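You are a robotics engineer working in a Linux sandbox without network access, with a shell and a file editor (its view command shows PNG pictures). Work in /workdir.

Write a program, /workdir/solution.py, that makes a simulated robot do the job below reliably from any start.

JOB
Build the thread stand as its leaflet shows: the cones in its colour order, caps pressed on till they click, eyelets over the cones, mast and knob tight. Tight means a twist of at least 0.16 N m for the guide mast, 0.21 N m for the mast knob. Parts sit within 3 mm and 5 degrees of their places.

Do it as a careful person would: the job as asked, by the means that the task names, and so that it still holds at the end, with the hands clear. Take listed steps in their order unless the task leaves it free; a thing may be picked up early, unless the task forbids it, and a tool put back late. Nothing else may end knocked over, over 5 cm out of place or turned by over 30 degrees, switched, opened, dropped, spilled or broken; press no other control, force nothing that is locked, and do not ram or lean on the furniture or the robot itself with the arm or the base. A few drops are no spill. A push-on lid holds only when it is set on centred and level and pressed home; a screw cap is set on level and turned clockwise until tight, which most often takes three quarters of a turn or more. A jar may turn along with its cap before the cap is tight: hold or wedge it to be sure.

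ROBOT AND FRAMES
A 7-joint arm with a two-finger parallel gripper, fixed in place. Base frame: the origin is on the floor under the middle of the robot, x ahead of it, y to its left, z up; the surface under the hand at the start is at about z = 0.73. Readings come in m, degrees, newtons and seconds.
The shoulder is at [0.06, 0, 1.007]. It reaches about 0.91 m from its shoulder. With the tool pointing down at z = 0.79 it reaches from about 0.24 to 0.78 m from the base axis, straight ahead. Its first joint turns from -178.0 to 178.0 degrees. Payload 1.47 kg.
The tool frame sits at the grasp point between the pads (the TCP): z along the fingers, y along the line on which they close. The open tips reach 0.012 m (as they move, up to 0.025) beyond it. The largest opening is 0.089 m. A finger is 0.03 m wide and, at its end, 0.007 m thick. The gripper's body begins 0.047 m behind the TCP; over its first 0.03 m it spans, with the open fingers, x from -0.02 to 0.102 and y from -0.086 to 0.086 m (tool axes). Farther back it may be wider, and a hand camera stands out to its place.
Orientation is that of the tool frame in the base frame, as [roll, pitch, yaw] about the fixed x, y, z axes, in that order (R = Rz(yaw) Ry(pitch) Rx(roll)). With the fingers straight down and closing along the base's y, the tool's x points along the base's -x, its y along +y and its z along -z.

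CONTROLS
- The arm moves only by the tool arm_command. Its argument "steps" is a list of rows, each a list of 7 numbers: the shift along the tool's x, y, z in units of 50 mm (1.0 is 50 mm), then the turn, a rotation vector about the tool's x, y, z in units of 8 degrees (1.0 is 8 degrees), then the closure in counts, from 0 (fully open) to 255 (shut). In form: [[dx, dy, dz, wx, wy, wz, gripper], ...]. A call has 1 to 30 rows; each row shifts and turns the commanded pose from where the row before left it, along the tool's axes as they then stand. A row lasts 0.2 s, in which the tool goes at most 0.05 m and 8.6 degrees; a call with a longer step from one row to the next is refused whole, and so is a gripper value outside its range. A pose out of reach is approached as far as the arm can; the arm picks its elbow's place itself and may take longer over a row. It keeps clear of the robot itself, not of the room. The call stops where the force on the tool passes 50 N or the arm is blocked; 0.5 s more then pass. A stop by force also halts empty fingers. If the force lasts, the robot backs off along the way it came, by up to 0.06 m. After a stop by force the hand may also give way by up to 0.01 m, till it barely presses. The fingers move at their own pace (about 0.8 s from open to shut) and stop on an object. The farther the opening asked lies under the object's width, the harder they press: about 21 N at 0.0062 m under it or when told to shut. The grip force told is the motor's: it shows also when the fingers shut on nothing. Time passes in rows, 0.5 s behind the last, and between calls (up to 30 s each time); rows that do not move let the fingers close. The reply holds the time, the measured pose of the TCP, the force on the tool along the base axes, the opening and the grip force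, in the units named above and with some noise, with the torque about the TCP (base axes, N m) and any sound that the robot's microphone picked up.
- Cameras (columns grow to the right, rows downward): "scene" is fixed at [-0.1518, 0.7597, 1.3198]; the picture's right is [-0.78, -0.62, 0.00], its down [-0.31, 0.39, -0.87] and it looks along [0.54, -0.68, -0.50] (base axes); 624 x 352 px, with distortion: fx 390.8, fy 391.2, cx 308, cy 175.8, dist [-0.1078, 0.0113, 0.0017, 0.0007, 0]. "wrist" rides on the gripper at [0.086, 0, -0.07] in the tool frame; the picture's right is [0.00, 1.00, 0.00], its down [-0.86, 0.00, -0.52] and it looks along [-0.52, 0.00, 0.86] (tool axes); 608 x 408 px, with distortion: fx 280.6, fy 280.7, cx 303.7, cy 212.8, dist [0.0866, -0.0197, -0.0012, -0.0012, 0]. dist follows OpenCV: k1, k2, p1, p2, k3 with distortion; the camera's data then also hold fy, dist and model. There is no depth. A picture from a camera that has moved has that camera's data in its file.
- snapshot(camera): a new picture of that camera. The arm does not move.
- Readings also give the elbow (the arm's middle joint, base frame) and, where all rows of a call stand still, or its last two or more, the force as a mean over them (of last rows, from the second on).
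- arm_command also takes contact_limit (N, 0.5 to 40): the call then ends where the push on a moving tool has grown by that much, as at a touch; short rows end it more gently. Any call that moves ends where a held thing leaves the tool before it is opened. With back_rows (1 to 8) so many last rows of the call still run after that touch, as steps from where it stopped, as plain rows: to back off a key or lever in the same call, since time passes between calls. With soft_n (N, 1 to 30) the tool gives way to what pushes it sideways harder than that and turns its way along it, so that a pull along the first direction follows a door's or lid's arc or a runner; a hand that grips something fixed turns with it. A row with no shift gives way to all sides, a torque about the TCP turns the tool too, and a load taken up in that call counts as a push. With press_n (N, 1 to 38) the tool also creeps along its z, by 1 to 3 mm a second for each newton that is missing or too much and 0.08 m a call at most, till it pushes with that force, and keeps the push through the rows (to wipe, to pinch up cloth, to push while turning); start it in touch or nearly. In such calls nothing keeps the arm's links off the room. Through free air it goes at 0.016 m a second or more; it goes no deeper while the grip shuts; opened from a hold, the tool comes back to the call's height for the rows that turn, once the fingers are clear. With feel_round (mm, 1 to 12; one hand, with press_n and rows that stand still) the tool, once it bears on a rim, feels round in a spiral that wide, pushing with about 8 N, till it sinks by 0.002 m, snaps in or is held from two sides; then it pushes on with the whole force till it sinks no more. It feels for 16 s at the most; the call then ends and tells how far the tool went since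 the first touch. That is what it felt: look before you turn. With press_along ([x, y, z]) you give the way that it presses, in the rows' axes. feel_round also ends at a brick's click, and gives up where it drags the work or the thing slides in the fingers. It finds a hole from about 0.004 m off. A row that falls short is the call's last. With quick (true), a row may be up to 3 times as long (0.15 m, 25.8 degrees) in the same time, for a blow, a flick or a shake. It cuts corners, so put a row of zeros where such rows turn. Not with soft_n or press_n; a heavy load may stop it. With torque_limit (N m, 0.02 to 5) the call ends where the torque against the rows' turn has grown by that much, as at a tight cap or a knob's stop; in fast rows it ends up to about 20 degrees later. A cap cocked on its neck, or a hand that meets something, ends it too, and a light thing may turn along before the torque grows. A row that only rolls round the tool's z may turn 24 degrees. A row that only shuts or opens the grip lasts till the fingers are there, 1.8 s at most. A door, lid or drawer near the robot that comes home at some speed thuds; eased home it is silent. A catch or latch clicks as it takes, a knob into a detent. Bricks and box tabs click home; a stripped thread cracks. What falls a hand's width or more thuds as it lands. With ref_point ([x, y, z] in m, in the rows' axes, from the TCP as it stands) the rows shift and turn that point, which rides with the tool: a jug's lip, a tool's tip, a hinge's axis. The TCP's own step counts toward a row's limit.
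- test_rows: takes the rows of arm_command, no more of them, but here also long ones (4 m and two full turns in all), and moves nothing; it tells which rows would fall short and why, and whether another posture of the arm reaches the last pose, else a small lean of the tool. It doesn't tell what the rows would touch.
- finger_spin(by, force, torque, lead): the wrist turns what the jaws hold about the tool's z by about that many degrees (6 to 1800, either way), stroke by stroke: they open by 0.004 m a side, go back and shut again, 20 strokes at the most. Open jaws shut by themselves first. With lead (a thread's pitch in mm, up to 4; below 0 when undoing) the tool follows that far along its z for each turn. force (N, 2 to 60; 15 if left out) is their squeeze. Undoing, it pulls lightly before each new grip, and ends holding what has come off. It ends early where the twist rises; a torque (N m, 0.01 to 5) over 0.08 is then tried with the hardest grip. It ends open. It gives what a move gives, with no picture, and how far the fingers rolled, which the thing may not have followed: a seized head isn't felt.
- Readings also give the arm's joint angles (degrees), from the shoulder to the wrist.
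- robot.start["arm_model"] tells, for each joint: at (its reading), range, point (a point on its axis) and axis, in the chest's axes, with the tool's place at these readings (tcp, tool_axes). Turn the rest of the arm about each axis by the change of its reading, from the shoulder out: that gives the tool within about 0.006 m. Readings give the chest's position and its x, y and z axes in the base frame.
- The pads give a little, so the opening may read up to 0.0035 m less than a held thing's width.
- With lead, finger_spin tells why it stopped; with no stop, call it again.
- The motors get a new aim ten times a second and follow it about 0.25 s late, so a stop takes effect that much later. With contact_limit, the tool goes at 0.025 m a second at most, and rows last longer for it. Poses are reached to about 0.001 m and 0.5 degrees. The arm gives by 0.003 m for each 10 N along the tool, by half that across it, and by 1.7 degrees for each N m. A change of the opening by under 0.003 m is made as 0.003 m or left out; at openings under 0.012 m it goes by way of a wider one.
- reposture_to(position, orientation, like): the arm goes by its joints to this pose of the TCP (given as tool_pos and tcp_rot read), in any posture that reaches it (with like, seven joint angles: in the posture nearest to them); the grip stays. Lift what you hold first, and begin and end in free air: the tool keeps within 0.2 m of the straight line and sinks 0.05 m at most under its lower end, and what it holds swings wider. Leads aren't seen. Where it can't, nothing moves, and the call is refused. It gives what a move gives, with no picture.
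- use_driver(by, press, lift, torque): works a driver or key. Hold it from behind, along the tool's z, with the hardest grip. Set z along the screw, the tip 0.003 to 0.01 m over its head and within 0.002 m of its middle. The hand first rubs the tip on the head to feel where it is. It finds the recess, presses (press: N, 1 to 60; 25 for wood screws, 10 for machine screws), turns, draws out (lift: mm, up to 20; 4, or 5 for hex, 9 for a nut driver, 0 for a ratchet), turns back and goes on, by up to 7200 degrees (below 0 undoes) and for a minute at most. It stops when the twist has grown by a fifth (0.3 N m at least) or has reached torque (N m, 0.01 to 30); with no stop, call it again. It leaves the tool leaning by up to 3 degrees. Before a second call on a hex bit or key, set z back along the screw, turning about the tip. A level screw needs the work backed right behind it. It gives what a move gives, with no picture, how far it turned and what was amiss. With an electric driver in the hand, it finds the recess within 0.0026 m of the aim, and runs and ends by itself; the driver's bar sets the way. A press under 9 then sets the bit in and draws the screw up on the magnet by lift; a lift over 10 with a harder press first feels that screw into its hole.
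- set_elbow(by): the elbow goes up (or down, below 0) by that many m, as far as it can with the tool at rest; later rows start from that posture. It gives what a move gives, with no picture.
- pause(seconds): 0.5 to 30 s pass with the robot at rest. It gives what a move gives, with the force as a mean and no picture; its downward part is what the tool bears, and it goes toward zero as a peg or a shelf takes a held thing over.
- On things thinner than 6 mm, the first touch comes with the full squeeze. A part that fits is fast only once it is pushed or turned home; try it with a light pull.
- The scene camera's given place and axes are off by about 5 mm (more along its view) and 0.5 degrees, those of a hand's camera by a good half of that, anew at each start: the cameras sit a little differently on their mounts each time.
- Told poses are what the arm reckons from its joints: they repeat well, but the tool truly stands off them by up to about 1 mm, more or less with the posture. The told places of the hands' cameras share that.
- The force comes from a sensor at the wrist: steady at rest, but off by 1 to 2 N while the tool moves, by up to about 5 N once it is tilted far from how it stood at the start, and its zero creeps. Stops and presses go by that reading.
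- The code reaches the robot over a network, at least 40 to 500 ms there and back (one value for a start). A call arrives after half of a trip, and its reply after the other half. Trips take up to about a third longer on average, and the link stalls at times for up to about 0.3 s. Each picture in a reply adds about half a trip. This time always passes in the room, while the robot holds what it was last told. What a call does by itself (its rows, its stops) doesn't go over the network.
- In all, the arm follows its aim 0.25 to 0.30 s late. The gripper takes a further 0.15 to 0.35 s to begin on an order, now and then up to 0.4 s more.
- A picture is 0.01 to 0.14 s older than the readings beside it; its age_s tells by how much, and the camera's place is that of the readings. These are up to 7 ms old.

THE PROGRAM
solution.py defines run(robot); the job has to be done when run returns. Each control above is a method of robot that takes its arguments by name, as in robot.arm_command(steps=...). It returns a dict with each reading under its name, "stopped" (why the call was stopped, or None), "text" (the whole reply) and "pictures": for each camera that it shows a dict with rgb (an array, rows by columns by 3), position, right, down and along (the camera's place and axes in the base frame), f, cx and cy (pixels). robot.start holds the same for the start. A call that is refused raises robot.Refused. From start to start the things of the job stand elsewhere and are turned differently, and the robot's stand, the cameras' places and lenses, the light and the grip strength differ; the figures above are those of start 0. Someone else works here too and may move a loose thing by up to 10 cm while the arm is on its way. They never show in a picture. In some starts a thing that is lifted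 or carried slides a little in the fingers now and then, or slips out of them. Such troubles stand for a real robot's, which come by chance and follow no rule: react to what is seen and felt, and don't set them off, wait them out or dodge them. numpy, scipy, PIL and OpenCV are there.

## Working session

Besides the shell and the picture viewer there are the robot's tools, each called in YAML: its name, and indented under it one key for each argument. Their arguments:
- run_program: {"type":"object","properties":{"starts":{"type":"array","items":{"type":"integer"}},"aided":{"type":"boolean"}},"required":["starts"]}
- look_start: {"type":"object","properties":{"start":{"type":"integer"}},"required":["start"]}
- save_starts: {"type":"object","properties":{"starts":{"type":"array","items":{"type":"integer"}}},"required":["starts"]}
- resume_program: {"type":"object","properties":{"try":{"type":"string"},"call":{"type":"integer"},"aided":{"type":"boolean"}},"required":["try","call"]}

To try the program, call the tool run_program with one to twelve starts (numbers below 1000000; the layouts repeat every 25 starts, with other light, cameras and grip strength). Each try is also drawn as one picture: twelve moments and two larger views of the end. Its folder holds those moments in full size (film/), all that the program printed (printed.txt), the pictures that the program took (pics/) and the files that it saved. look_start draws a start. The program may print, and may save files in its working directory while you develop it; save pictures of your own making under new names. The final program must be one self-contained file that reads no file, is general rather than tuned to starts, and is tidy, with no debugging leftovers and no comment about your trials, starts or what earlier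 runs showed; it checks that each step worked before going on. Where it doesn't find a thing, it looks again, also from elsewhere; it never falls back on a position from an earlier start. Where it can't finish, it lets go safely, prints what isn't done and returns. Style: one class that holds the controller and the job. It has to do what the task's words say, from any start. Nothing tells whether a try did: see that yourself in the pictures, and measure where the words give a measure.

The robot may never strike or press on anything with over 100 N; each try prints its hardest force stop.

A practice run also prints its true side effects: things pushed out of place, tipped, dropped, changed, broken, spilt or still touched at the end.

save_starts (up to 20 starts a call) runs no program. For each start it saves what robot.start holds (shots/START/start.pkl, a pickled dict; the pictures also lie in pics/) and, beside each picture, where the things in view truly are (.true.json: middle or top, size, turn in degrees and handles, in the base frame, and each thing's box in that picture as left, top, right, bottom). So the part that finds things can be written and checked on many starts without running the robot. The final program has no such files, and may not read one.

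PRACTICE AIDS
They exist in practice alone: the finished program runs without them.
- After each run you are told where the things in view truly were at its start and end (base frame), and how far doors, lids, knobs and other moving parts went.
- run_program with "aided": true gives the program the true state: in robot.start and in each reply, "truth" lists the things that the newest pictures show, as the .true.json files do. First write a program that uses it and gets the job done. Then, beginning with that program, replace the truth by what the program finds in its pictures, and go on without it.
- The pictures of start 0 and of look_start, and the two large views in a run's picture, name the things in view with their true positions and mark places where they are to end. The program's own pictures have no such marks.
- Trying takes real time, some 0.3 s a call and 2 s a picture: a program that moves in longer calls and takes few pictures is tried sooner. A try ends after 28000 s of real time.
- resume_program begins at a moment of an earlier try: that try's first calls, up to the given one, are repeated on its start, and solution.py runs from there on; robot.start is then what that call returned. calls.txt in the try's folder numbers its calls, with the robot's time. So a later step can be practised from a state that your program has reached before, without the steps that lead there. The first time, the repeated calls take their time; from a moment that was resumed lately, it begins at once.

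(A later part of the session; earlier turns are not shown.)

```bash
cd /workdir; ls; wc -l src/*.py
```

```text
__pycache__
cal0.py
dbg
dev.py
ev.pk
ev.py
lg.sh
m0.npy
meas.py
mk.sh
mounts.pk
pics
runs
sheet.py
shots
solution.py
src
src_013
src_017
src_018
src_019
start0
t1.py
t10.py
t11.py
t12.py
t13.py
t2.py
t20.py
t21.py
t22.py
t23.py
t24.py
t25.py
t3.py
t30.py
t31.py
t32.py
t33.py
t34.py
t35.py
t36.py
t37.py
t38.py
t39.py
t4.py
t40.py
t41.py
t42.py
t43.py
t44.py
t45.py
t46.py
t47.py
t48.py
t5.py
t6.py
t7.py
t8.py
t9.py
top.log
tv.py
v
vis.py
  238 src/a_head.py
  512 src/b_vision.py
  111 src/c_arm.py
  913 src/d_job.py
 1774 total
```

```bash
cd /workdir; cat src/a_head.py
```

```text
"""Builds the thread stand as its leaflet shows.

Lengths are in mm, angles in degrees and forces in N. A pose is a pair (position, rotation matrix).
Parts are found by matching the outlines of their known shapes to pictures of the wrist camera.
"""
from types import SimpleNamespace as Record

import cv2
import numpy as np
from scipy.spatial.transform import Rotation

UP = np.array([0.0, 0.0, 1.0])
TOOL_DOWN = np.diag([-1.0, 1.0, -1.0])

CAMERA = np.array([86.0, 0.0, -70.0])
SHOULDER = np.array([60.0, 0.0, 0.0])

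TABLE_Z = 730.0
MAT_THICKNESS = 9.0
BASE_THICKNESS = 25.0
HOLES = [np.array([0.0, y, 0.0]) for y in (114, 38, -38, -114)]
STUD = np.array([60.0, 0.0, 0.0])
COLOURS = ('red', 'yellow', 'blue', 'green')

# Hue of each paint as (log R/G, log G/B), and the saturation below which a pixel is not that paint.
HUES = {'red': (1.0, 0.02, 0.08), 'yellow': (0.27, 0.96, 0.28), 'blue': (-0.42, -0.91, 0.05),
        'green': (-0.82, 0.57, 0.06), 'orange': (0.73, 0.68, 0.27)}

# What a mark looks like, going outward: paint ends, paint begins, a dark hole ends, anything changes, nothing does.
PAINT, INLAY, HOLE, ANY, PLAIN = range(5)
# The edges of a turned body: a rim or a wall against the background, or a crease between two faces.
RIM, WALL, CREASE = range(3)


# ---------------------------------------------------------------- geometry

def unit(v):
    return v / np.maximum(np.linalg.norm(v, axis=-1, keepdims=True), 1e-9)


def turned(vector):
    """Rotation matrix (or matrices) of a rotation vector in degrees."""
    return Rotation.from_rotvec(vector, degrees=True).as_matrix()


def angle_between(a, b):
    return np.degrees(np.arccos(np.clip(np.sum(unit(a) * unit(b), -1), -1, 1)))


def heading(v):
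    return np.degrees(np.arctan2(v[..., 1], v[..., 0]))


def compose(a, b):
    return a[0] + a[1] @ b[0], a[1] @ b[1]


def inverse(a):
    return -a[1].T @ a[0], a[1].T


def placed(pose, points):
    return pose[0] + np.asarray(points, float) @ pose[1].T


def lifted(pose, height):
    return pose[0] + np.multiply.outer(height, UP), pose[1]


def spun(pose, angles):
    """A pose turned about its own z axis by each of these angles."""
    return np.tile(pose[0], (len(angles), 1)), pose[1] @ turned(np.multiply.outer(angles, UP))


def rotation_vector(rotation):
    return Rotation.from_matrix(rotation).as_rotvec(degrees=True)


def wrapped(angle):
    return (angle + 180) % 360 - 180


def box_points(low, high, step):
    """Points on the surface of a box."""
    axes = [np.linspace(a, b, int(np.ceil(abs(b - a) / step)) + 1) for a, b in zip(low, high)]
    grid = np.stack(np.meshgrid(*axes), -1).reshape(-1, 3)
    return grid[((grid == low) | (grid == high)).any(1)]


# ---------------------------------------------------------------- shapes

def ring(centre, radius, face=1, kind=HOLE, weight=2.0, count=16):
    """Edge marks (point, tangent, outward, facing, length, kind) round a circle that faces up or down."""
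    t = np.arange(count) * 2 * np.pi / count
    out = np.c_[np.cos(t), np.sin(t), 0 * t]
    rest = np.tile([0, 0, face, weight * 2 * np.pi * radius / count, kind], (count, 1))
    return np.c_[centre + radius * out, np.cross(UP, out), out, rest]


def border(corners, kind, count, weight=1.0):
    """Edge marks along a flat polygon whose corners run counter-clockwise."""
    corners = np.array(corners, float)
    face = unit(np.cross(corners[1] - corners[0], corners[2] - corners[1]))
    marks = []
    for a, b in zip(corners, np.roll(corners, -1, 0)):
        rest = np.r_[unit(b - a), np.cross(unit(b - a), face), face, weight * np.linalg.norm(b - a) / count, kind]
        marks += [np.r_[a + (b - a) * (k + 0.5) / count, rest] for k in range(count)]
    return np.array(marks)


def lathe_samples(profile, creases):
    """Places where a turned body can show an edge, as rows of z, radius, angle (or the side, on a wall), the
    sort of edge, length, and the normals (radial, axial) of the faces below and above."""
    rows = []
    line = np.array([(profile[0][0], 0), *profile, (profile[-1][0], 0)], float)
    along = np.diff(line, axis=0)
    normals = unit(along * [1, -1])
    for (z, r), below, above, (dz, dr) in zip(line[1:-1], normals, normals[1:], along[1:]):
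        sorts = [RIM] * bool(below[0] * above[1] - below[1] * above[0] > 0.15) + [CREASE] * (z in creases)
        count = 2 * int(np.clip(r, 6, 14))
        rows += [(z, r, (k + 0.5) * 2 * np.pi / count, sort, 2 * np.pi * r / count, *below, *above)
                 for k in range(count) for sort in sorts]
        count = int(np.sqrt(dz) + 0.3) if dz > 4 else 0
        rows += [(z + dz * (k + 0.5) / count, r + dr * (k + 0.5) / count, side, WALL, dz / count, *above, *above)
                 for k in range(count) for side in (-1, 1)]
    return np.array(rows)


def lathe_points(profile, step):
    points = []
    line = np.array([(profile[0][0], 0), *profile, (profile[-1][0], 0)], float)
    for a, b in zip(line, line[1:]):
        for z, r in np.linspace(a, b, int(np.linalg.norm(b - a) / step) + 2):
            t = np.linspace(0, 2 * np.pi, int(2 * np.pi * r / step) + 3)[1:]
            points.append(np.c_[r * np.cos(t), r * np.sin(t), z + 0 * t])
    return np.vstack(points)


def make_shape(paint, profile=None, marks=(), boxes=(), solid=None, fuzz=0.0, creases=(), painted=np.inf):
    """A rigid thing: a turned body about its z axis, painted up to some height, further edge marks, and boxes
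    that take up room."""
    solid = solid or profile
    dense, sparse = (np.vstack([lathe_points(solid, step) if solid else np.zeros((0, 3))] +
                               [box_points(low, high, step) for low, high in boxes]) for step in (1.4, 6))
    length = solid[-1][0] if solid else 0.0
    return Record(paint=paint, profile=profile, samples=lathe_samples(profile, creases) if profile else None,
                  marks=np.vstack([np.zeros((0, 14)), *marks]), dense=dense, sparse=sparse, length=length,
                  middle=UP * length / 2, radius=max(r for _, r in solid) if solid else 0.0, fuzz=fuzz,
                  painted=-np.inf if paint == 'steel' else painted)


def altered(shape, **changes):
    return Record(**{**vars(shape), **changes})


def rectangle(x0, x1, y, z=0.0):
    return [(x0, -y, z), (x1, -y, z), (x1, y, z), (x0, y, z)]


def cone_shape(colour):
    winding = [(9.5, 27.2), (92.5, 19.2), (96, 16.5), (96.1, 11), (104, 11)]
    return make_shape(colour, [(6, 24), *winding], [ring(UP * 104, 6.7), ring(UP * 3, 20, -1, INLAY, 0.5)],
                      solid=[(0, 20), *winding], fuzz=3.0, creases=(96.1, 104), painted=96)


SHAPES = {
    'mast': make_shape('steel', [(0, 13), (15, 13), (21, 8), (144, 8), (144, 13), (173, 13), (173, 6), (189.5, 6),
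                                 (189.5, 4), (204.7, 4), (206, 2.8)], creases=(15, 21, 173, 206)),
    'pin': make_shape('steel', [(0, 5), (1, 6), (141, 6), (142, 5)],
                      [ring(UP * 142, 4.9, 1, ANY, 2, 12), ring(UP * 0, 4.9, -1, ANY, 2, 12)]),
    'seat': make_shape('white', [(0, 28), (4, 28), (4, 17), (24, 13)], [ring(UP * 24, 6.5), ring(UP * 0, 6.5, -1)]),
    'cap': make_shape('orange', [(0, 13.9), (15.2, 13.9), (18, 11.1)],
                      [ring(UP * 0, 6, -1), ring(UP * 0, 13.9, -1, ANY, 0.4), ring(UP * 15.2, 13.9, 1, ANY, 0.4),
                       ring(UP * 18, 6, 1, PLAIN, 1, 8)]),
    'knob': make_shape('red', [(6, 15), (19.5, 15), (22, 9.5)],
                       [ring(UP * 3, 10, -1, INLAY, 1), ring(UP * 19.5, 15, 1, ANY, 0.4), ring(UP * 21, 9, 1, PLAIN, 1, 8)],
                       solid=[(0, 10), (6, 10), (6, 15), (19.5, 15), (22, 9.5)]),
    'guide': make_shape('white', [(0, 14), (20, 14)],
                        [ring(UP * 20, 6.3), *(ring(hole + [-60, 0, 13], 5.75, 1, INLAY, 1, 12) for hole in HOLES),
                         border(rectangle(-69, -51, 128.3, 12.4), PAINT, 8, 0.2)],
                        [((-69, -128, 0), (-51, 128, 13)), ((-51, -8, 0), (-12, 8, 13))]),
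    **{colour: cone_shape(colour) for colour in COLOURS}}
# From close by, every crease shows, while a part in the hand's shadow hardly shows its paint.
CLOSE_SHAPES = {
    **SHAPES,
    'pin': make_shape('steel', SHAPES['pin'].profile, [ring(UP * 142, 4.9, 1, ANY, 3, 28), ring(UP * 0, 4.9, -1, ANY, 3, 28)]),
    'seat': make_shape('white', SHAPES['seat'].profile, SHAPES['seat'].marks, creases=(0, 4, 24)),
    'cap': make_shape('orange', SHAPES['cap'].profile, [ring(UP * 0, 6, -1)], creases=(0, 15.2, 18)),
    'knob': make_shape('red', [(0, 10), (6, 10), *SHAPES['knob'].profile], [ring(UP * 0, 4, -1)], creases=(0, 6, 19.5, 22))}
BASE = make_shape('steel', marks=[ring(hole, 6.1, count=24) for hole in HOLES])
PLATE = make_shape('steel', marks=[border(rectangle(-38, 78, 152), ANY, 12)], boxes=[((-38, -152, -1), (78, 152, 0))])
MAT_EDGE = make_shape('grey', marks=[border(rectangle(-1, 0, 125), PAINT, 40)[40:80]])

PIN_END = make_shape('steel', [(118, 6), (141, 6), (142, 5)], [ring(UP * 142, 4.9, 1, ANY, 2, 12)])

# The leaflet leans back from its lower edge. Its picture of the finished stand shows the cones in this patch.
LEAFLET_CONES = np.array([(0.491 * up, y, 0.871 * up + 3) for up in range(26, 58) for y in range(40, 166)])
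LEAFLET = make_shape('white', marks=[border([(0, 212, 3), (0, -212, 3), (147, -212, 264), (147, 212, 264)], PAINT, 16)],
                     boxes=[((x, -214, 1.78 * x + 12), (x + 3, 214, 1.78 * x + 13)) for x in range(-2, 147, 3)] +
                     [((147, -214, 274), (220, 214, 275))])

# What the parts stand in or lie on at first, from the mat up.
GUIDE_REST = 12.0
STANDS = {'pin': box_points((-15, -23, 24), (15, 23, 25), 1.4), 'mast': box_points((-24, -24, 15), (24, 24, 16), 1.4),
          'guide': np.vstack([box_points((x0, y - w, 0), (x1, y + w, GUIDE_REST), 1.4)
                              for x0, x1, y, w in ((-19, 19, 0, 20), (-80, -40, 75, 5), (-80, -40, -75, 5))])}


def hold(point, width, bite):
    """A place to grip a part: the point between the pads, the width there, and how far the fingertips reach past it."""
    return Record(point=np.array(point, float) if np.ndim(point) else UP * point, width=width, bite=bite)


def handling(holds, leans, rim, entered, home, hover=40, guide_in=0, push=8):
    """The holds of a part, of which the first is for fitting it, and how far the hand may lean then. How it is
    fitted, as heights of its foot over the base: where it meets its counterpart, where it is surely on, and where
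    it ends."""
    return Record(holds=holds, leans=leans, rim=rim, entered=entered, home=home, hover=hover, guide_in=guide_in, push=push)


SLIGHT_LEANS = (0, -10, 10, -20, -30)
STEEP_LEANS = SLIGHT_LEANS + (-40, -50, -60)
ANY_LEAN = np.arange(-180, 180, 6.0)
HANDLING = {
    'mast': handling([hold(158, 26, 15), hold(120, 16, 10), hold(80, 16, 10)], (0,), rim=12, entered=7.5, home=0, push=6),
    'pin': handling([hold(119, 12, 23), hold(95, 12, 12), hold(71, 12, 12)], STEEP_LEANS, rim=0, entered=-7, home=-20, push=6),
    'seat': handling([hold(16, 32, 10), hold(2, 56, 9)], SLIGHT_LEANS, rim=122, entered=90, home=0, hover=70, push=4),
    **dict.fromkeys(COLOURS, handling([hold(86, 42, 12), hold(50, 47, 12), hold(20, 53, 12)], STEEP_LEANS, rim=122,
                                      entered=30, home=4, hover=25, push=4)),
    'cap': handling([hold(10, 28, 8)], SLIGHT_LEANS, rim=122, entered=115, home=110, push=6),
    'guide': handling([hold((-30.5, 0, 7), 16, 5)], (0, -10, 10, -20, 20), rim=189, entered=177, home=173, hover=50,
                      guide_in=17, push=4),
    'knob': handling([hold(14, 30, 7.5)], (0,), rim=206, entered=202.5, home=193)}

THREAD_PITCH = 1.25
# Twists to try in turn: the fingers of a weak gripper slip before the first. All are more than the job asks.
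TWISTS = {'mast': (0.34, 0.28, 0.22), 'knob': (0.40, 0.33, 0.27)}
KNOB_FREE_TURN = 2040  # The knob runs this far before it begins to clamp the guide.
```

```bash
cd /workdir; cat src/b_vision.py
```

```text
# ---------------------------------------------------------------- the hand

def fingertip(opening):
    """How far the fingers reach beyond the TCP."""
    return float(np.interp(opening, [28, 54, 70, 89], [23.5, 21.5, 17.5, 11.5]))


def finger_boxes(opening):
    tip, y = fingertip(opening), opening / 2
    knee = [np.interp(opening, [0, 28, 55, 89], v) for v in ([52, 65, 76, 88], [-40, -48, -55, -71])]
    boxes = [((-15, y, tip - 41), (15, y + 7, tip)), ((-10, y + 7, tip - 41), (10, y + 14, tip - 9)),
             ((-15, y, tip - 60), (15, y + 17, tip - 41))]
    for a, b in np.linspace((y + 17, tip - 43), knee, 5)[1:]:
        boxes.append(((-7, a - 12, b - 14), (7, a, b + 2)))
    return [(np.multiply(low, (1, side, 1)), np.multiply(high, (1, side, 1)))
            for low, high in boxes for side in (-1, 1)]


HAND_BODY = np.vstack([box_points(*box) for box in (
    ((-25, -53, -70), (25, 53, -47), 8), ((-31, -53, -110), (31, 53, -70), 10), ((-38, -53, -170), (40, 53, -110), 12),
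    ((74, -14, -101), (109, 14, -66), 8), ((36, -6, -125), (76, 6, -100), 10), ((-59, -20, -123), (-34, 20, -83), 10))] +
    [lathe_points([(-310, 80), (-220, 80), (-220, 56), (-170, 56)], 17)])


def hand_points(opening):
    return np.vstack([HAND_BODY] + [box_points(low, high, 8) for low, high in finger_boxes(opening)])


# ---------------------------------------------------------------- pictures

def make_view(picture, tool, opening, mount):
    """A picture without its distortion, with the camera's pose and the pixels that the fingers leave free."""
    f, centre = picture['f'], np.array([picture['cx'], picture['cy']])
    lens = np.array([[f, 0, centre[0]], [0, picture.get('fy', f), centre[1]], [0, 0, 1]])
    ideal = np.array([[f, 0, centre[0]], [0, f, centre[1]], [0, 0, 1]])
    size = picture['rgb'].shape[1::-1]
    maps = cv2.initUndistortRectifyMap(lens, np.array(picture.get('dist', np.zeros(5)), float), None, ideal, size,
                                       cv2.CV_32FC1)
    rgb = cv2.remap(picture['rgb'].astype(np.float32), *maps, cv2.INTER_CUBIC, borderMode=cv2.BORDER_REPLICATE)
    logs = np.log(rgb[::4, ::4].reshape(-1, 3).clip(0) + 10)
    tints = logs - logs.mean(1, keepdims=True)
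    greys = tints[(np.abs(tints).max(1) < 0.11) & (logs.mean(1) > 4.3)]
    if len(greys) > 300:
        rgb = (rgb + 10) * np.exp(-np.median(greys, 0)) - 10
    axes = Rotation.from_matrix(np.array([picture['right'], picture['down'], picture['along']]).T).as_matrix()
    view = Record(rgb=rgb.clip(0, 255), f=f, centre=centre, told=(np.array(picture['position']) * 1000, axes),
                  tool=tool, layers={})
    remount(view, mount)
    view.free = ((maps[0] > 1) & (maps[0] < size[0] - 2) & (maps[1] > 1) & (maps[1] < size[1] - 2)).astype(np.uint8)
    for low, high in finger_boxes(opening):
        corners = project(view, placed(tool, box_points(low, high, 1000)))
        cv2.fillConvexPoly(view.free, cv2.convexHull(corners.astype(np.int32)), 0)
    view.free = cv2.erode(view.free, np.ones((5, 5), np.uint8), borderValue=0)
    return view


def remount(view, mount):
    view.eye, view.axes = compose(view.told, mount)


def covered(views, parts):
    """The views without the pixels that these parts cover."""
    copies = [Record(**{**vars(view), 'free': view.free.copy()}) for view in views]
    for view in copies:
        for part in parts:
            for points in np.array_split(placed(part.pose, part.shape.sparse), 12 if part.kind == 'guide' else 1):
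                if ((points - view.eye) @ view.axes[:, 2]).min() > 20:
                    cv2.fillConvexPoly(view.free, cv2.convexHull(project(view, points).astype(np.int32)), 0)
    return copies


def project(view, points):
    q = (points - view.eye) @ view.axes
    return q[..., :2] / np.maximum(q[..., 2:], 1.0) * view.f + view.centre


def on_level(view, pixels, z):
    """Where the rays through these pixels meet the height z."""
    rays = np.c_[(pixels - view.centre) / view.f, np.ones(len(pixels))] @ view.axes.T
    return view.eye + rays * ((z - view.eye[2]) / np.minimum(rays[:, 2:], -1e-3))


def sample(image, pixels, how=cv2.INTER_LINEAR):
    flat = np.clip(pixels, -9, 4000).astype(np.float32).reshape(-1, 2)
    rows = np.resize(flat, (len(flat) // 256 + 1, 256, 2))
    values = cv2.remap(image, rows, None, how).reshape(-1, *image.shape[2:])
    return values[:len(flat)].reshape(pixels.shape[:-1] + image.shape[2:])


def likeness(logs, paint):
    """How much log colours look like a paint; it falls by 1 or more at a clear edge of such a part."""
    if paint in ('white', 'steel'):
        return logs.min(-1) / 0.25
    rg, gb = logs[..., 0] - logs[..., 1], logs[..., 1] - logs[..., 2]
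    if paint == 'grey':
        return -np.hypot(rg, gb) / 0.2
    a, b, least = HUES[paint]
    return np.clip((a * rg + b * gb - 1.5 * np.abs(b * rg - a * gb) - least) / 0.13, 0, 5)


def layer(view, paint):
    """The picture's log colours and its likeness to a paint, as four channels."""
    if paint not in view.layers:
        logs = np.log(cv2.GaussianBlur(view.rgb, (0, 0), 0.6) + 10)
        view.layers = {paint: np.dstack([logs, likeness(logs, paint)]).astype(np.float32)}
    return view.layers[paint]


def contour(shape, positions, rotations, eye):
    """The edges of a shape in many poses as seen from eye: points, outward normals across the line of
    sight, the length that each stands for (0 where hidden) and their kinds."""
    eye = np.einsum('nji,nj->ni', rotations, eye - positions)[:, None]
    marks = shape.marks
    sight = unit(eye - marks[:, :3])
    across = np.cross(marks[:, 3:6], sight)
    points = np.broadcast_to(marks[:, :3], sight.shape)
    normals = unit(across) * np.sign(np.sum(across * marks[:, 6:9], -1, keepdims=True))
    facing = np.sum(sight * marks[:, 9:12], -1)
    lengths = marks[:, 12] * np.linalg.norm(across, axis=-1) * np.clip(facing * 5 - 0.5, 0, 1)
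    kinds = marks[:, 13]
    if shape.profile:
        z, r, angle, sort, length, r0, z0, r1, z1 = shape.samples.T
        reach, rise = np.hypot(eye[..., 0], eye[..., 1]) + 1e-6, eye[..., 2] - z
        graze = (r - rise * z1 / np.maximum(r1, 1e-6)) / reach
        angle = np.where(sort == WALL, angle * np.arccos(np.clip(graze, -1, 1)), angle)
        out, side = reach * np.cos(angle) - r, reach * np.sin(angle)
        below, above = r0 * out + z0 * rise > 0, r1 * out + z1 * rise > 0
        seen = np.choose(sort.astype(int), [below != above, np.abs(graze) < 1, below & above])
        nearest = -r * out / (out ** 2 + side ** 2 + 1e-6)
        rise = np.where(np.abs(rise) < 1e-6, 1e-6, rise)
        for t, radius in [((level - z) / rise, radius) for level, radius in shape.profile] + \
                [(nearest, np.interp(z + nearest * rise, *np.transpose(shape.profile), 0.2, 0.2))]:
            seen &= ((r + t * out) ** 2 + (t * side) ** 2 > (radius - 0.2) ** 2) | ((sort == CREASE) & (t < 1e-3))
        flat = np.hypot(out, rise)
        sign = np.copysign(1 / flat, rise * (r0 + r1) - out * (z0 + z1))
        shown = np.where(sort == WALL, np.abs(side), flat) / np.hypot(flat, side)
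        angle = angle + np.arctan2(eye[..., 1], eye[..., 0])
        cos, sin = np.cos(angle), np.sin(angle)
        points = np.hstack([points, np.stack([r * cos, r * sin, z + 0 * cos], -1)])
        normals = np.hstack([normals, np.stack([rise * cos, rise * sin, -out], -1) * sign[..., None]])
        lengths = np.hstack([lengths, length * shown * seen])
        kinds = np.r_[kinds, np.where(z > shape.painted, ANY, PAINT)]
    back = rotations.transpose(0, 2, 1)
    return points @ back + positions[:, None], normals @ back, lengths, kinds.astype(int)


def contrast(inner, outer, kinds):
    """How well the step between two samples of a layer fits each kind of edge, from -1 to 1."""
    step = inner - outer
    change = np.linalg.norm(step[..., :3], axis=-1) / 0.25
    ways = [step[..., 3], -step[..., 3], -step[..., :3].mean(-1) / 0.4, change, 1.5 - change / 1.5]
    return np.clip(np.choose(kinds, ways), -1, 1)


def match(shape, positions, rotations, views, gap=0.0):
    """For each pose, how much edge the pictures bear out (less what they lack), and how much is in view."""
    support, total = np.zeros(len(positions)), np.zeros(len(positions))
    for view in views:
        rows = np.nonzero(np.abs(project(view, positions + rotations @ shape.middle) - view.centre).max(1) <
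                          view.centre[0] + (100 if shape.profile else 1e9))[0]
        for part in np.array_split(rows, len(rows) // 2000 + 1) if len(rows) else ():
            points, normals, lengths, kinds = contour(shape, positions[part], rotations[part], view.eye)
            pose, mark = np.nonzero(lengths)
            points, normals = points[pose, mark], normals[pose, mark]
            least = np.maximum(gap, shape.fuzz * (kinds[mark, None] == PAINT))
            shift = normals * np.maximum((points - view.eye) @ view.axes[:, 2:] * 1.5 / view.f, least)
            inner, outer = project(view, points - shift), project(view, points + shift)
            weight = lengths[pose, mark] * sample(view.free, outer, cv2.INTER_NEAREST)
            image = layer(view, shape.paint)
            fit = contrast(sample(image, inner), sample(image, outer), kinds[mark])
            shown = np.bincount(pose, weight, len(part))
            support[part] += np.maximum(np.bincount(pose, weight * (fit - 0.35), len(part)), -0.1 * shown)
            total[part] += shown
    return support, total


def quality(shape, pose, views):
    """The share of a part's edges that the two most telling pictures show; about 0.9 at its true pose."""
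    scores = sorted((match(shape, pose[0][None], pose[1][None], [view]) for view in views), key=lambda s: -s[0][0])
    support, total = np.sum([score for score in scores if score[1][0] > 20][:2] or [[[0], [0]]], 0)[:, 0]
    return float(support / total + 0.35) if total else 0.0


def evidence(shape, pose, views):
    """How many of a part's edge points lie within about a pixel of a clear edge in the pictures."""
    edges = [measure_edges(shape, pose, view, 2, True)[2:] for view in views]
    return float(sum(np.sum(weights * np.exp(-offsets ** 2 / 1.5)) for offsets, weights in edges))


def climb(shape, pose, views, spread, frame=np.eye(3), rounds=6, count=160):
    """Random search round a pose. The spread gives shifts and turns about the axes of frame."""
    random = np.random.default_rng(0)
    middles, rotations = placed(pose, shape.middle)[None], pose[1][None]
    for k in range(rounds):
        steps = random.normal(size=(count, 6)) * spread * 0.62 ** k
        steps[0] = 0
        parents = np.arange(count) % len(middles)
        middles = middles[parents] + steps[:, :3] @ frame.T
        rotations = turned(steps[:, 3:] @ frame.T) @ rotations[parents]
        support, _ = match(shape, middles - rotations @ shape.middle, rotations, views, 2.5 * 0.7 ** k)
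        best = np.argsort(-support)[:5]
        middles, rotations = middles[best], rotations[best]
    return middles[0] - rotations[0] @ shape.middle, rotations[0]


def measure_edges(shape, pose, view, reach, masked):
    """Finds each edge to a fraction of a pixel: points, normals (pixels per mm), offsets (pixels), weights."""
    points, normals, lengths, kinds = contour(shape, pose[0][None], pose[1][None], view.eye)
    pixels = project(view, points[0])
    keep = (lengths[0] > 0) & (kinds != PLAIN) & (np.abs(pixels - view.centre) < view.centre - 8).all(1)
    if masked:
        keep &= sample(view.free, pixels, cv2.INTER_NEAREST) > 0
    points, normals, lengths, kinds, pixels = points[0, keep], normals[0, keep], lengths[0, keep], kinds[keep], pixels[keep]
    if not keep.any():
        return points, normals, lengths, lengths
    scale = view.f / ((points - view.eye) @ view.axes[:, 2])
    tangents = unit(np.cross(normals, points - view.eye))
    offsets = np.arange(-reach - 0.75, reach + 0.76, 0.25)
    steps = (offsets[:, None, None, None] * normals + np.array([-1.0, 0, 1])[:, None, None] * tangents) / scale[:, None]
    colours = sample(view.rgb, project(view, points + steps), cv2.INTER_CUBIC).mean(1).clip(0)
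    logs = np.log(colours + 10)
    tones = np.dstack([logs, likeness(logs, shape.paint)])
    slope = np.linalg.norm(colours[4:] - colours[:-4], axis=-1)
    offsets = offsets[2:-2]
    merit = slope * (0.3 + 0.7 * (contrast(tones[:-4], tones[4:], kinds) > 0)) / (1 + (offsets[:, None] / reach) ** 2)
    peaks = (slope[1:-1] >= slope[2:]) & (slope[1:-1] > slope[:-2])
    k, n = (merit[1:-1] * peaks).argmax(0) + 1, np.arange(len(points))
    a, b, c = slope[k - 1, n], slope[k, n], slope[k + 1, n]
    found = offsets[k] + 0.125 * np.clip((a - c) / np.minimum(a - 2 * b + c, -1e-6), -2, 2)
    weights = peaks[k - 1, n] * np.clip(b / 15, 0, 1) ** 2 * np.clip(lengths * scale / 4, 0, 1)
    return points, normals * scale[:, None], found, weights


def refine(shape, pose, views, slack, frame=np.eye(3), prior=None, mount=None, masked=True, reaches=(3, 2, 1.5, 1.5)):
    """Least-squares fit of a pose to the edges in the pictures. The slack tells how far it may lie off the
    prior, in shifts and turns about the axes of frame. Given the camera's mount, it fits that as well."""
    prior = prior or pose
    slack = np.r_[slack, 0.15, [4.0] * 3 + [0.5] * 3 if mount else [1e-4] * 6]
    swell = 0.0
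    for reach in reaches:
        middle, rows, misses, weights = placed(pose, shape.middle), [], [], []
        for view in views:
            points, normals, found, weight = measure_edges(shape, pose, view, reach, masked)
            rows.append(np.c_[normals @ frame, np.radians(np.cross(points - middle, normals) @ frame),
                              np.ones(len(points)), -normals @ view.axes,
                              -np.radians(np.cross(points - view.eye, normals) @ view.axes)])
            misses.append(found - swell)
            weights.append(weight)
        rows, misses, weights = np.vstack(rows), np.concatenate(misses), np.concatenate(weights)
        off = np.r_[(middle - placed(prior, shape.middle)) @ frame,
                    rotation_vector(pose[1] @ prior[1].T) @ frame, swell,
                    np.r_[mount[0], rotation_vector(mount[1])] if mount else np.zeros(6)]
        step = np.zeros(13)
        for width in (reach, reach / 2, reach / 3, reach / 4):
            trust = rows.T * weights / (1 + ((misses - rows @ step) / width) ** 2) / 0.7 ** 2
            step = np.linalg.solve(trust @ rows + np.diag(slack ** -2), trust @ misses - off / slack ** 2)
        rotation = turned(frame @ step[3:6]) @ pose[1]
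        pose = middle + frame @ step[:3] - rotation @ shape.middle, rotation
        swell += step[6]
        if mount:
            mount = compose(mount, (step[7:10], turned(step[10:])))
            for view in views:
                remount(view, mount)
    return (pose, mount) if mount else pose


def dark_dots(view, z, diameter):
    """Pixels of the round dark spots of this size at the height z."""
    logs = np.log(cv2.GaussianBlur(view.rgb.mean(2), (0, 0), 0.8) + 10)
    around = cv2.morphologyEx(logs, cv2.MORPH_CLOSE, np.ones((41, 41), np.uint8))
    count, labels, stats, pixels = cv2.connectedComponentsWithStats(((around - logs > 0.6) * view.free).astype(np.uint8))
    dots = []
    for k in range(1, count):
        if stats[k, 4] > 8:
            left, top, width, height = stats[k, :4]
            outline = on_level(view, np.argwhere(labels[top:top + height, left:left + width] == k)[:, ::-1] + [left, top], z)
            sizes = 4 * np.sqrt(np.linalg.eigvalsh(np.cov(outline[:, :2].T)).clip(0))
            if np.all(np.abs(sizes / diameter - 1) < 0.35):
                dots.append(pixels[k])
    return np.reshape(dots, (-1, 2))


def straight_lines(view, z):
    """The long straight edges in a picture, as pairs of points at the height z."""
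    lines = cv2.createLineSegmentDetector().detect(view.rgb.mean(2).astype(np.uint8))[0]
    if lines is None:
        return np.zeros((0, 2, 3))
    lines = lines.reshape(-1, 2, 2)
    lines = lines[sample(view.free, lines.mean(1), cv2.INTER_NEAREST) > 0]
    ends = on_level(view, lines.reshape(-1, 2), z).reshape(-1, 2, 3)
    return ends[np.abs(np.linalg.norm(ends[:, 1] - ends[:, 0], axis=1) - 110) < 80]


# ---------------------------------------------------------------- height maps

MAP_CELL = 2.0
MAP_CORNER = np.array([-400.0, -1000.0])
MAP_SIZE = (760, 1000)


def cells(points):
    index = np.rint((points[..., :2] - MAP_CORNER) / MAP_CELL).astype(int)
    return index[..., 0].clip(0, MAP_SIZE[0] - 1), index[..., 1].clip(0, MAP_SIZE[1] - 1)


def raised(heights, *clouds):
    """A copy of a height map with these points added."""
    heights = heights.copy()
    for points in clouds:
        np.maximum.at(heights, cells(points), points[:, 2].astype(np.float32))
    return heights


def widened(heights, reach):
    size = 2 * int(round(reach / MAP_CELL)) + 1
    return cv2.dilate(heights, cv2.getStructuringElement(cv2.MORPH_ELLIPSE, (size, size)))


def lift_needed(positions, rotations, points, heights, margins):
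    """How much each pose has to rise for these points to clear a height map."""
    world = positions[:, None] + points @ rotations.transpose(0, 2, 1)
    return (heights[cells(world)] + margins - world[..., 2]).max(1).clip(0)


def facing(axes):
    """Rotations that take z to each of these axes by the shortest way."""
    across = np.cross(UP, axes) + [1e-9, 0, 0]
    return turned(across / np.linalg.norm(across, axis=-1, keepdims=True) * angle_between(UP, axes)[..., None])


def level_axes(angles):
    return np.c_[np.cos(np.radians(angles)), np.sin(np.radians(angles)), 0 * np.asarray(angles)]


def lay_down(shape, spots, axes, ground):
    """Poses of a long part that lies over these spots along these level axes, leaning as the ground has it."""
    along = np.linspace(-0.5, 0.5, 13) * shape.length
    z, r = np.array(shape.profile).T
    under = ground[cells(spots[:, None] + along[:, None] * axes[:, None])] + np.interp(along + shape.length / 2, z, r)
    slopes = np.tan(np.radians(np.arange(-24, 25, 3)))
    heights = (under[:, None] - slopes[:, None] * along).max(2) + 1e-3 * np.abs(slopes)
    axes = unit(axes + slopes[heights.argmin(1)][:, None] * UP)
    return np.c_[spots[:, :2], heights.min(1)] - axes * shape.length / 2, facing(axes)


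def resting_axes(kind, step):
    """The directions of the axis of a part that lies on its side on level ground."""
    slope = {'seat': -0.72, **dict.fromkeys(COLOURS, -0.096)}.get(kind, 0.0)
    return unit(level_axes(np.arange(0, 360, step)) + UP * slope)


def every(middles, rotations, shape):
    """Each of these rotations with the part's middle at each of these places."""
    middles, rotations = np.repeat(middles, len(rotations), 0), np.tile(rotations, (len(middles), 1, 1))
    return middles - rotations @ shape.middle, rotations


def depth_below_middle(shape, rotation):
    return -float(((shape.sparse - shape.middle) @ rotation[2]).min())


def paint_mask(kind, view, spots):
    """The pixels that could belong to a part: by its paint or, for the guide, by the hole in its hub."""
    paint = SHAPES[kind].paint
    tone = layer(view, paint)[..., 3]
    if paint == 'white':
        pixels = project(view, spots)
        shown = sample(tone, pixels)[sample(view.free, pixels, cv2.INTER_NEAREST) > 0]
        tone = tone - (np.median(shown) if len(shown) else 0.0)
    mask = ((tone > 0.6) * view.free).astype(np.uint8)
    if kind == 'guide':
        mask[:] = 0
        for pixel in dark_dots(view, np.median(spots[:, 2]) + 32, 12.6):
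            cv2.circle(mask, np.rint(pixel).astype(int).tolist(), 3, 1, -1)
    return mask


def guesses(kind, views, spots, ground):
    """Families of poses in which a part could be resting on these spots, by what the pictures show."""
    shape = SHAPES[kind]
    masks = [cv2.dilate(paint_mask(kind, view, spots), np.ones((17, 17) if kind in COLOURS else (3, 3), np.uint8))
             for view in views]

    def shown(points):
        votes, chances = np.sum([sample(np.dstack([mask, view.free]), project(view, points), cv2.INTER_NEAREST)
                                 for mask, view in zip(masks, views)], 0, int).T
        return points[votes >= np.clip(chances - 1, 1, 2)]

    if shape.paint == 'steel':
        return [every(spots + shape.middle, np.eye(3)[None], shape)]
    if kind == 'guide':
        tops = np.vstack([shown(spots + UP * lift) for lift in (20, 32)])
        return [every(tops - shape.middle, turned(np.arange(0, 360, 4)[:, None] * UP), shape)]
    standing = shown(spots + shape.middle)
    sides = facing(resting_axes(kind, 15 if kind in COLOURS else 30))
    lying = shown(spots + UP * depth_below_middle(shape, sides[0]))[::3 if shape.radius > 20 else 1]
    sideways = every(lying, sides, shape)
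    if kind in COLOURS:
        sideways = lay_down(shape, np.repeat(lying, len(sides), 0), unit(sideways[1][:, :, 2] * [1, 1, 0]), ground)
    return [every(standing, np.eye(3)[None], shape), every(standing, facing(-UP[None]), shape), sideways]


def caught(kind, views, spots, heights):
    """Poses of a part that is caught on other things: any way up, wherever the pictures best agree on its paint."""
    shape = SHAPES[kind]
    low = heights[cells(spots)] + 6
    high = widened(heights, shape.length / 2 + shape.radius)[cells(spots)] + shape.radius + 8
    levels = np.arange(low.min(), high.max(), 5)
    spot, level = np.nonzero((levels >= low[:, None]) & (levels < high[:, None]))
    points, merits, middles = np.c_[spots[spot, :2], levels[level]], 0.0, []
    for view in views:
        tone = layer(view, shape.paint)[..., 3].clip(max=None if shape.paint == 'white' else 1.5)
        tone = np.where(view.free, tone, np.median(sample(tone, project(view, spots))))
        blob = cv2.GaussianBlur(tone, (0, 0), shape.radius / 2) - cv2.GaussianBlur(tone, (0, 0), shape.radius * 2)
        merits = merits + sample(np.tanh(blob), project(view, points))
    for count in (120, 60, 40, 40):
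        distances = np.linalg.norm(points - points[merits.argmax()], axis=1)
        near = np.nonzero(distances < shape.length / 4 + 10)[0]
        middles.append(points[near[np.argsort(-merits[near])[:3 * count:3]]])
        merits[distances < shape.length / 2 + shape.radius] = -9
    rises = np.linspace(-1, 1, 240)
    axes = level_axes(137.5 * np.arange(240)) * np.sqrt(1 - rises ** 2)[:, None] + np.outer(rises, UP)
    return every(np.vstack(middles), facing(axes), shape)


def fallen_rods(kind, views, level, ground, allowed):
    """Poses of a steel part that lies along one of the straight edges in the pictures."""
    ends = np.vstack([straight_lines(view, level) for view in views])
    ends = ends[allowed(ends.mean(1))]
    along = unit(ends[:, 1] - ends[:, 0])
    steps = np.stack(np.meshgrid(np.arange(-60, 61, 12), np.arange(-12, 13, 4)), -1).reshape(-1, 2)
    middles = (ends.mean(1)[:, None] + steps @ np.stack([along, np.cross(UP, along)], 1)).reshape(-1, 3)
    return [lay_down(SHAPES[kind], middles, np.repeat(along, len(steps), 0) * way, ground)
            for way in ((1, -1) if kind == 'mast' else (1,))]


def overlap(shape, pose, other_shape, other_pose):
    """Whether a part would run into another one."""
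    core = placed(pose, np.linspace(0.1, 0.9, 3 + int(shape.length / 8))[:, None] * UP * shape.length)
    other = np.vstack([other_shape.sparse, np.linspace(0, 1, 20)[:, None] * UP * other_shape.length])
    return np.linalg.norm(placed(inverse(other_pose), core)[:, None] - other, axis=-1).min() < 6.5


def merit(shape, positions, rotations, views, gap=0.0):
    """The share of edges that the pictures bear out, which counts for less where little of the part is in view."""
    support, total = match(shape, positions, rotations, views, gap)
    return support / (total + 6 * shape.radius + shape.length)


def apart(shape, poses, views, wanted):
    """The best of these poses that leave room for each other."""
    chosen = []
    for pose in sorted(poses, key=lambda pose: -merit(shape, *spun(pose, [0.0]), views)[0]):
        if len(chosen) < wanted and not any(overlap(shape, pose, shape, other) for other in chosen):
            chosen.append(pose)
    return chosen


def search(shape, views, families, wanted, taken, earlier=()):
    """The best matches among the guessed poses that leave room for the parts taken and for each other.
    What the earlier pictures show as well belongs to the surroundings."""
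    found = []
    for positions, rotations in families:
        support = merit(shape, positions, rotations, views, 2.5)
        order = np.argsort(-support)[:3000]
        if earlier:
            before, seen = match(shape, positions[order], rotations[order], earlier, 2.5)
            support[order] -= (before / (seen + 20) + 0.1).clip(0)
            order = order[np.argsort(-support[order])]
        tried = []
        for k in order[support[order] > 0][:600]:
            pose = positions[k], rotations[k]
            if len(tried) >= 2 * wanted + 3:
                break
            if any(np.linalg.norm(placed(pose, shape.middle) - middle) < 10 + shape.radius / 2 and
                   np.sum(pose[1] * rotation) > 2.4 for middle, rotation in tried):
                continue
            if not any(overlap(shape, pose, *other) for other in taken):
                tried.append((placed(pose, shape.middle), pose[1]))
                swing = min(15.0, 300 / np.ptp(shape.sparse, axis=0).max())
                lean = swing * (0.5 if abs(pose[1][2, 2]) < 0.9 or shape.length < 30 else 0.0)
                pose = climb(shape, pose, views, [3, 3, 1.5, lean, lean, swing], rounds=5, count=100)
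                grade = quality(shape, pose, views)
                if grade > 0.5 and (not earlier or quality(shape, pose, earlier) < grade - 0.2):
                    found.append(pose)
    return apart(shape, found, views, wanted)


def settle(kind, pose, views, floor):
    """The exact pose of a part from close pictures. It rests flat unless leaning fits them clearly better."""
    shape, close = SHAPES[kind], CLOSE_SHAPES[kind]

    def best_fit(starts, spread, slack):
        starts = [*starts, *(climb(shape, start, views, spread, count=100) for start in starts)]
        fits = [refine(close, start, views, slack) for start in starts]
        return max(((evidence(close, fit, views), fit) for fit in fits), key=lambda item: item[0])

    def flattened(start):
        options = np.vstack([UP, -UP, resting_axes(kind, 1)])
        axis, middle = start[1][:, 2], placed(start, shape.middle)
        rest = options[np.argmax(options @ axis)]
        rotation = turned(unit(np.cross(axis, rest)) * angle_between(axis, rest)) @ start[1]
        middle[2] = floor[cells(middle)] + depth_below_middle(shape, rotation)
        return middle - rotation @ shape.middle, rotation

    swing = min(14.0, 300 / np.ptp(shape.sparse, axis=0).max())
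    free_score, free = best_fit([pose], [1.5] * 3 + [swing] * 3, [3] * 3 + [swing] * 3)
    flat_score, flat = best_fit([flattened(pose), flattened(free)], [2, 2, 0, 0, 0, swing / 2], [3, 3, 0.3, 0.05, 0.05, swing])
    uneven = np.ptp(floor[cells(placed(free, shape.sparse))]) > 3
    return free if free_score > flat_score * (1.05 if uneven else 1.25) + 1 else flat
```

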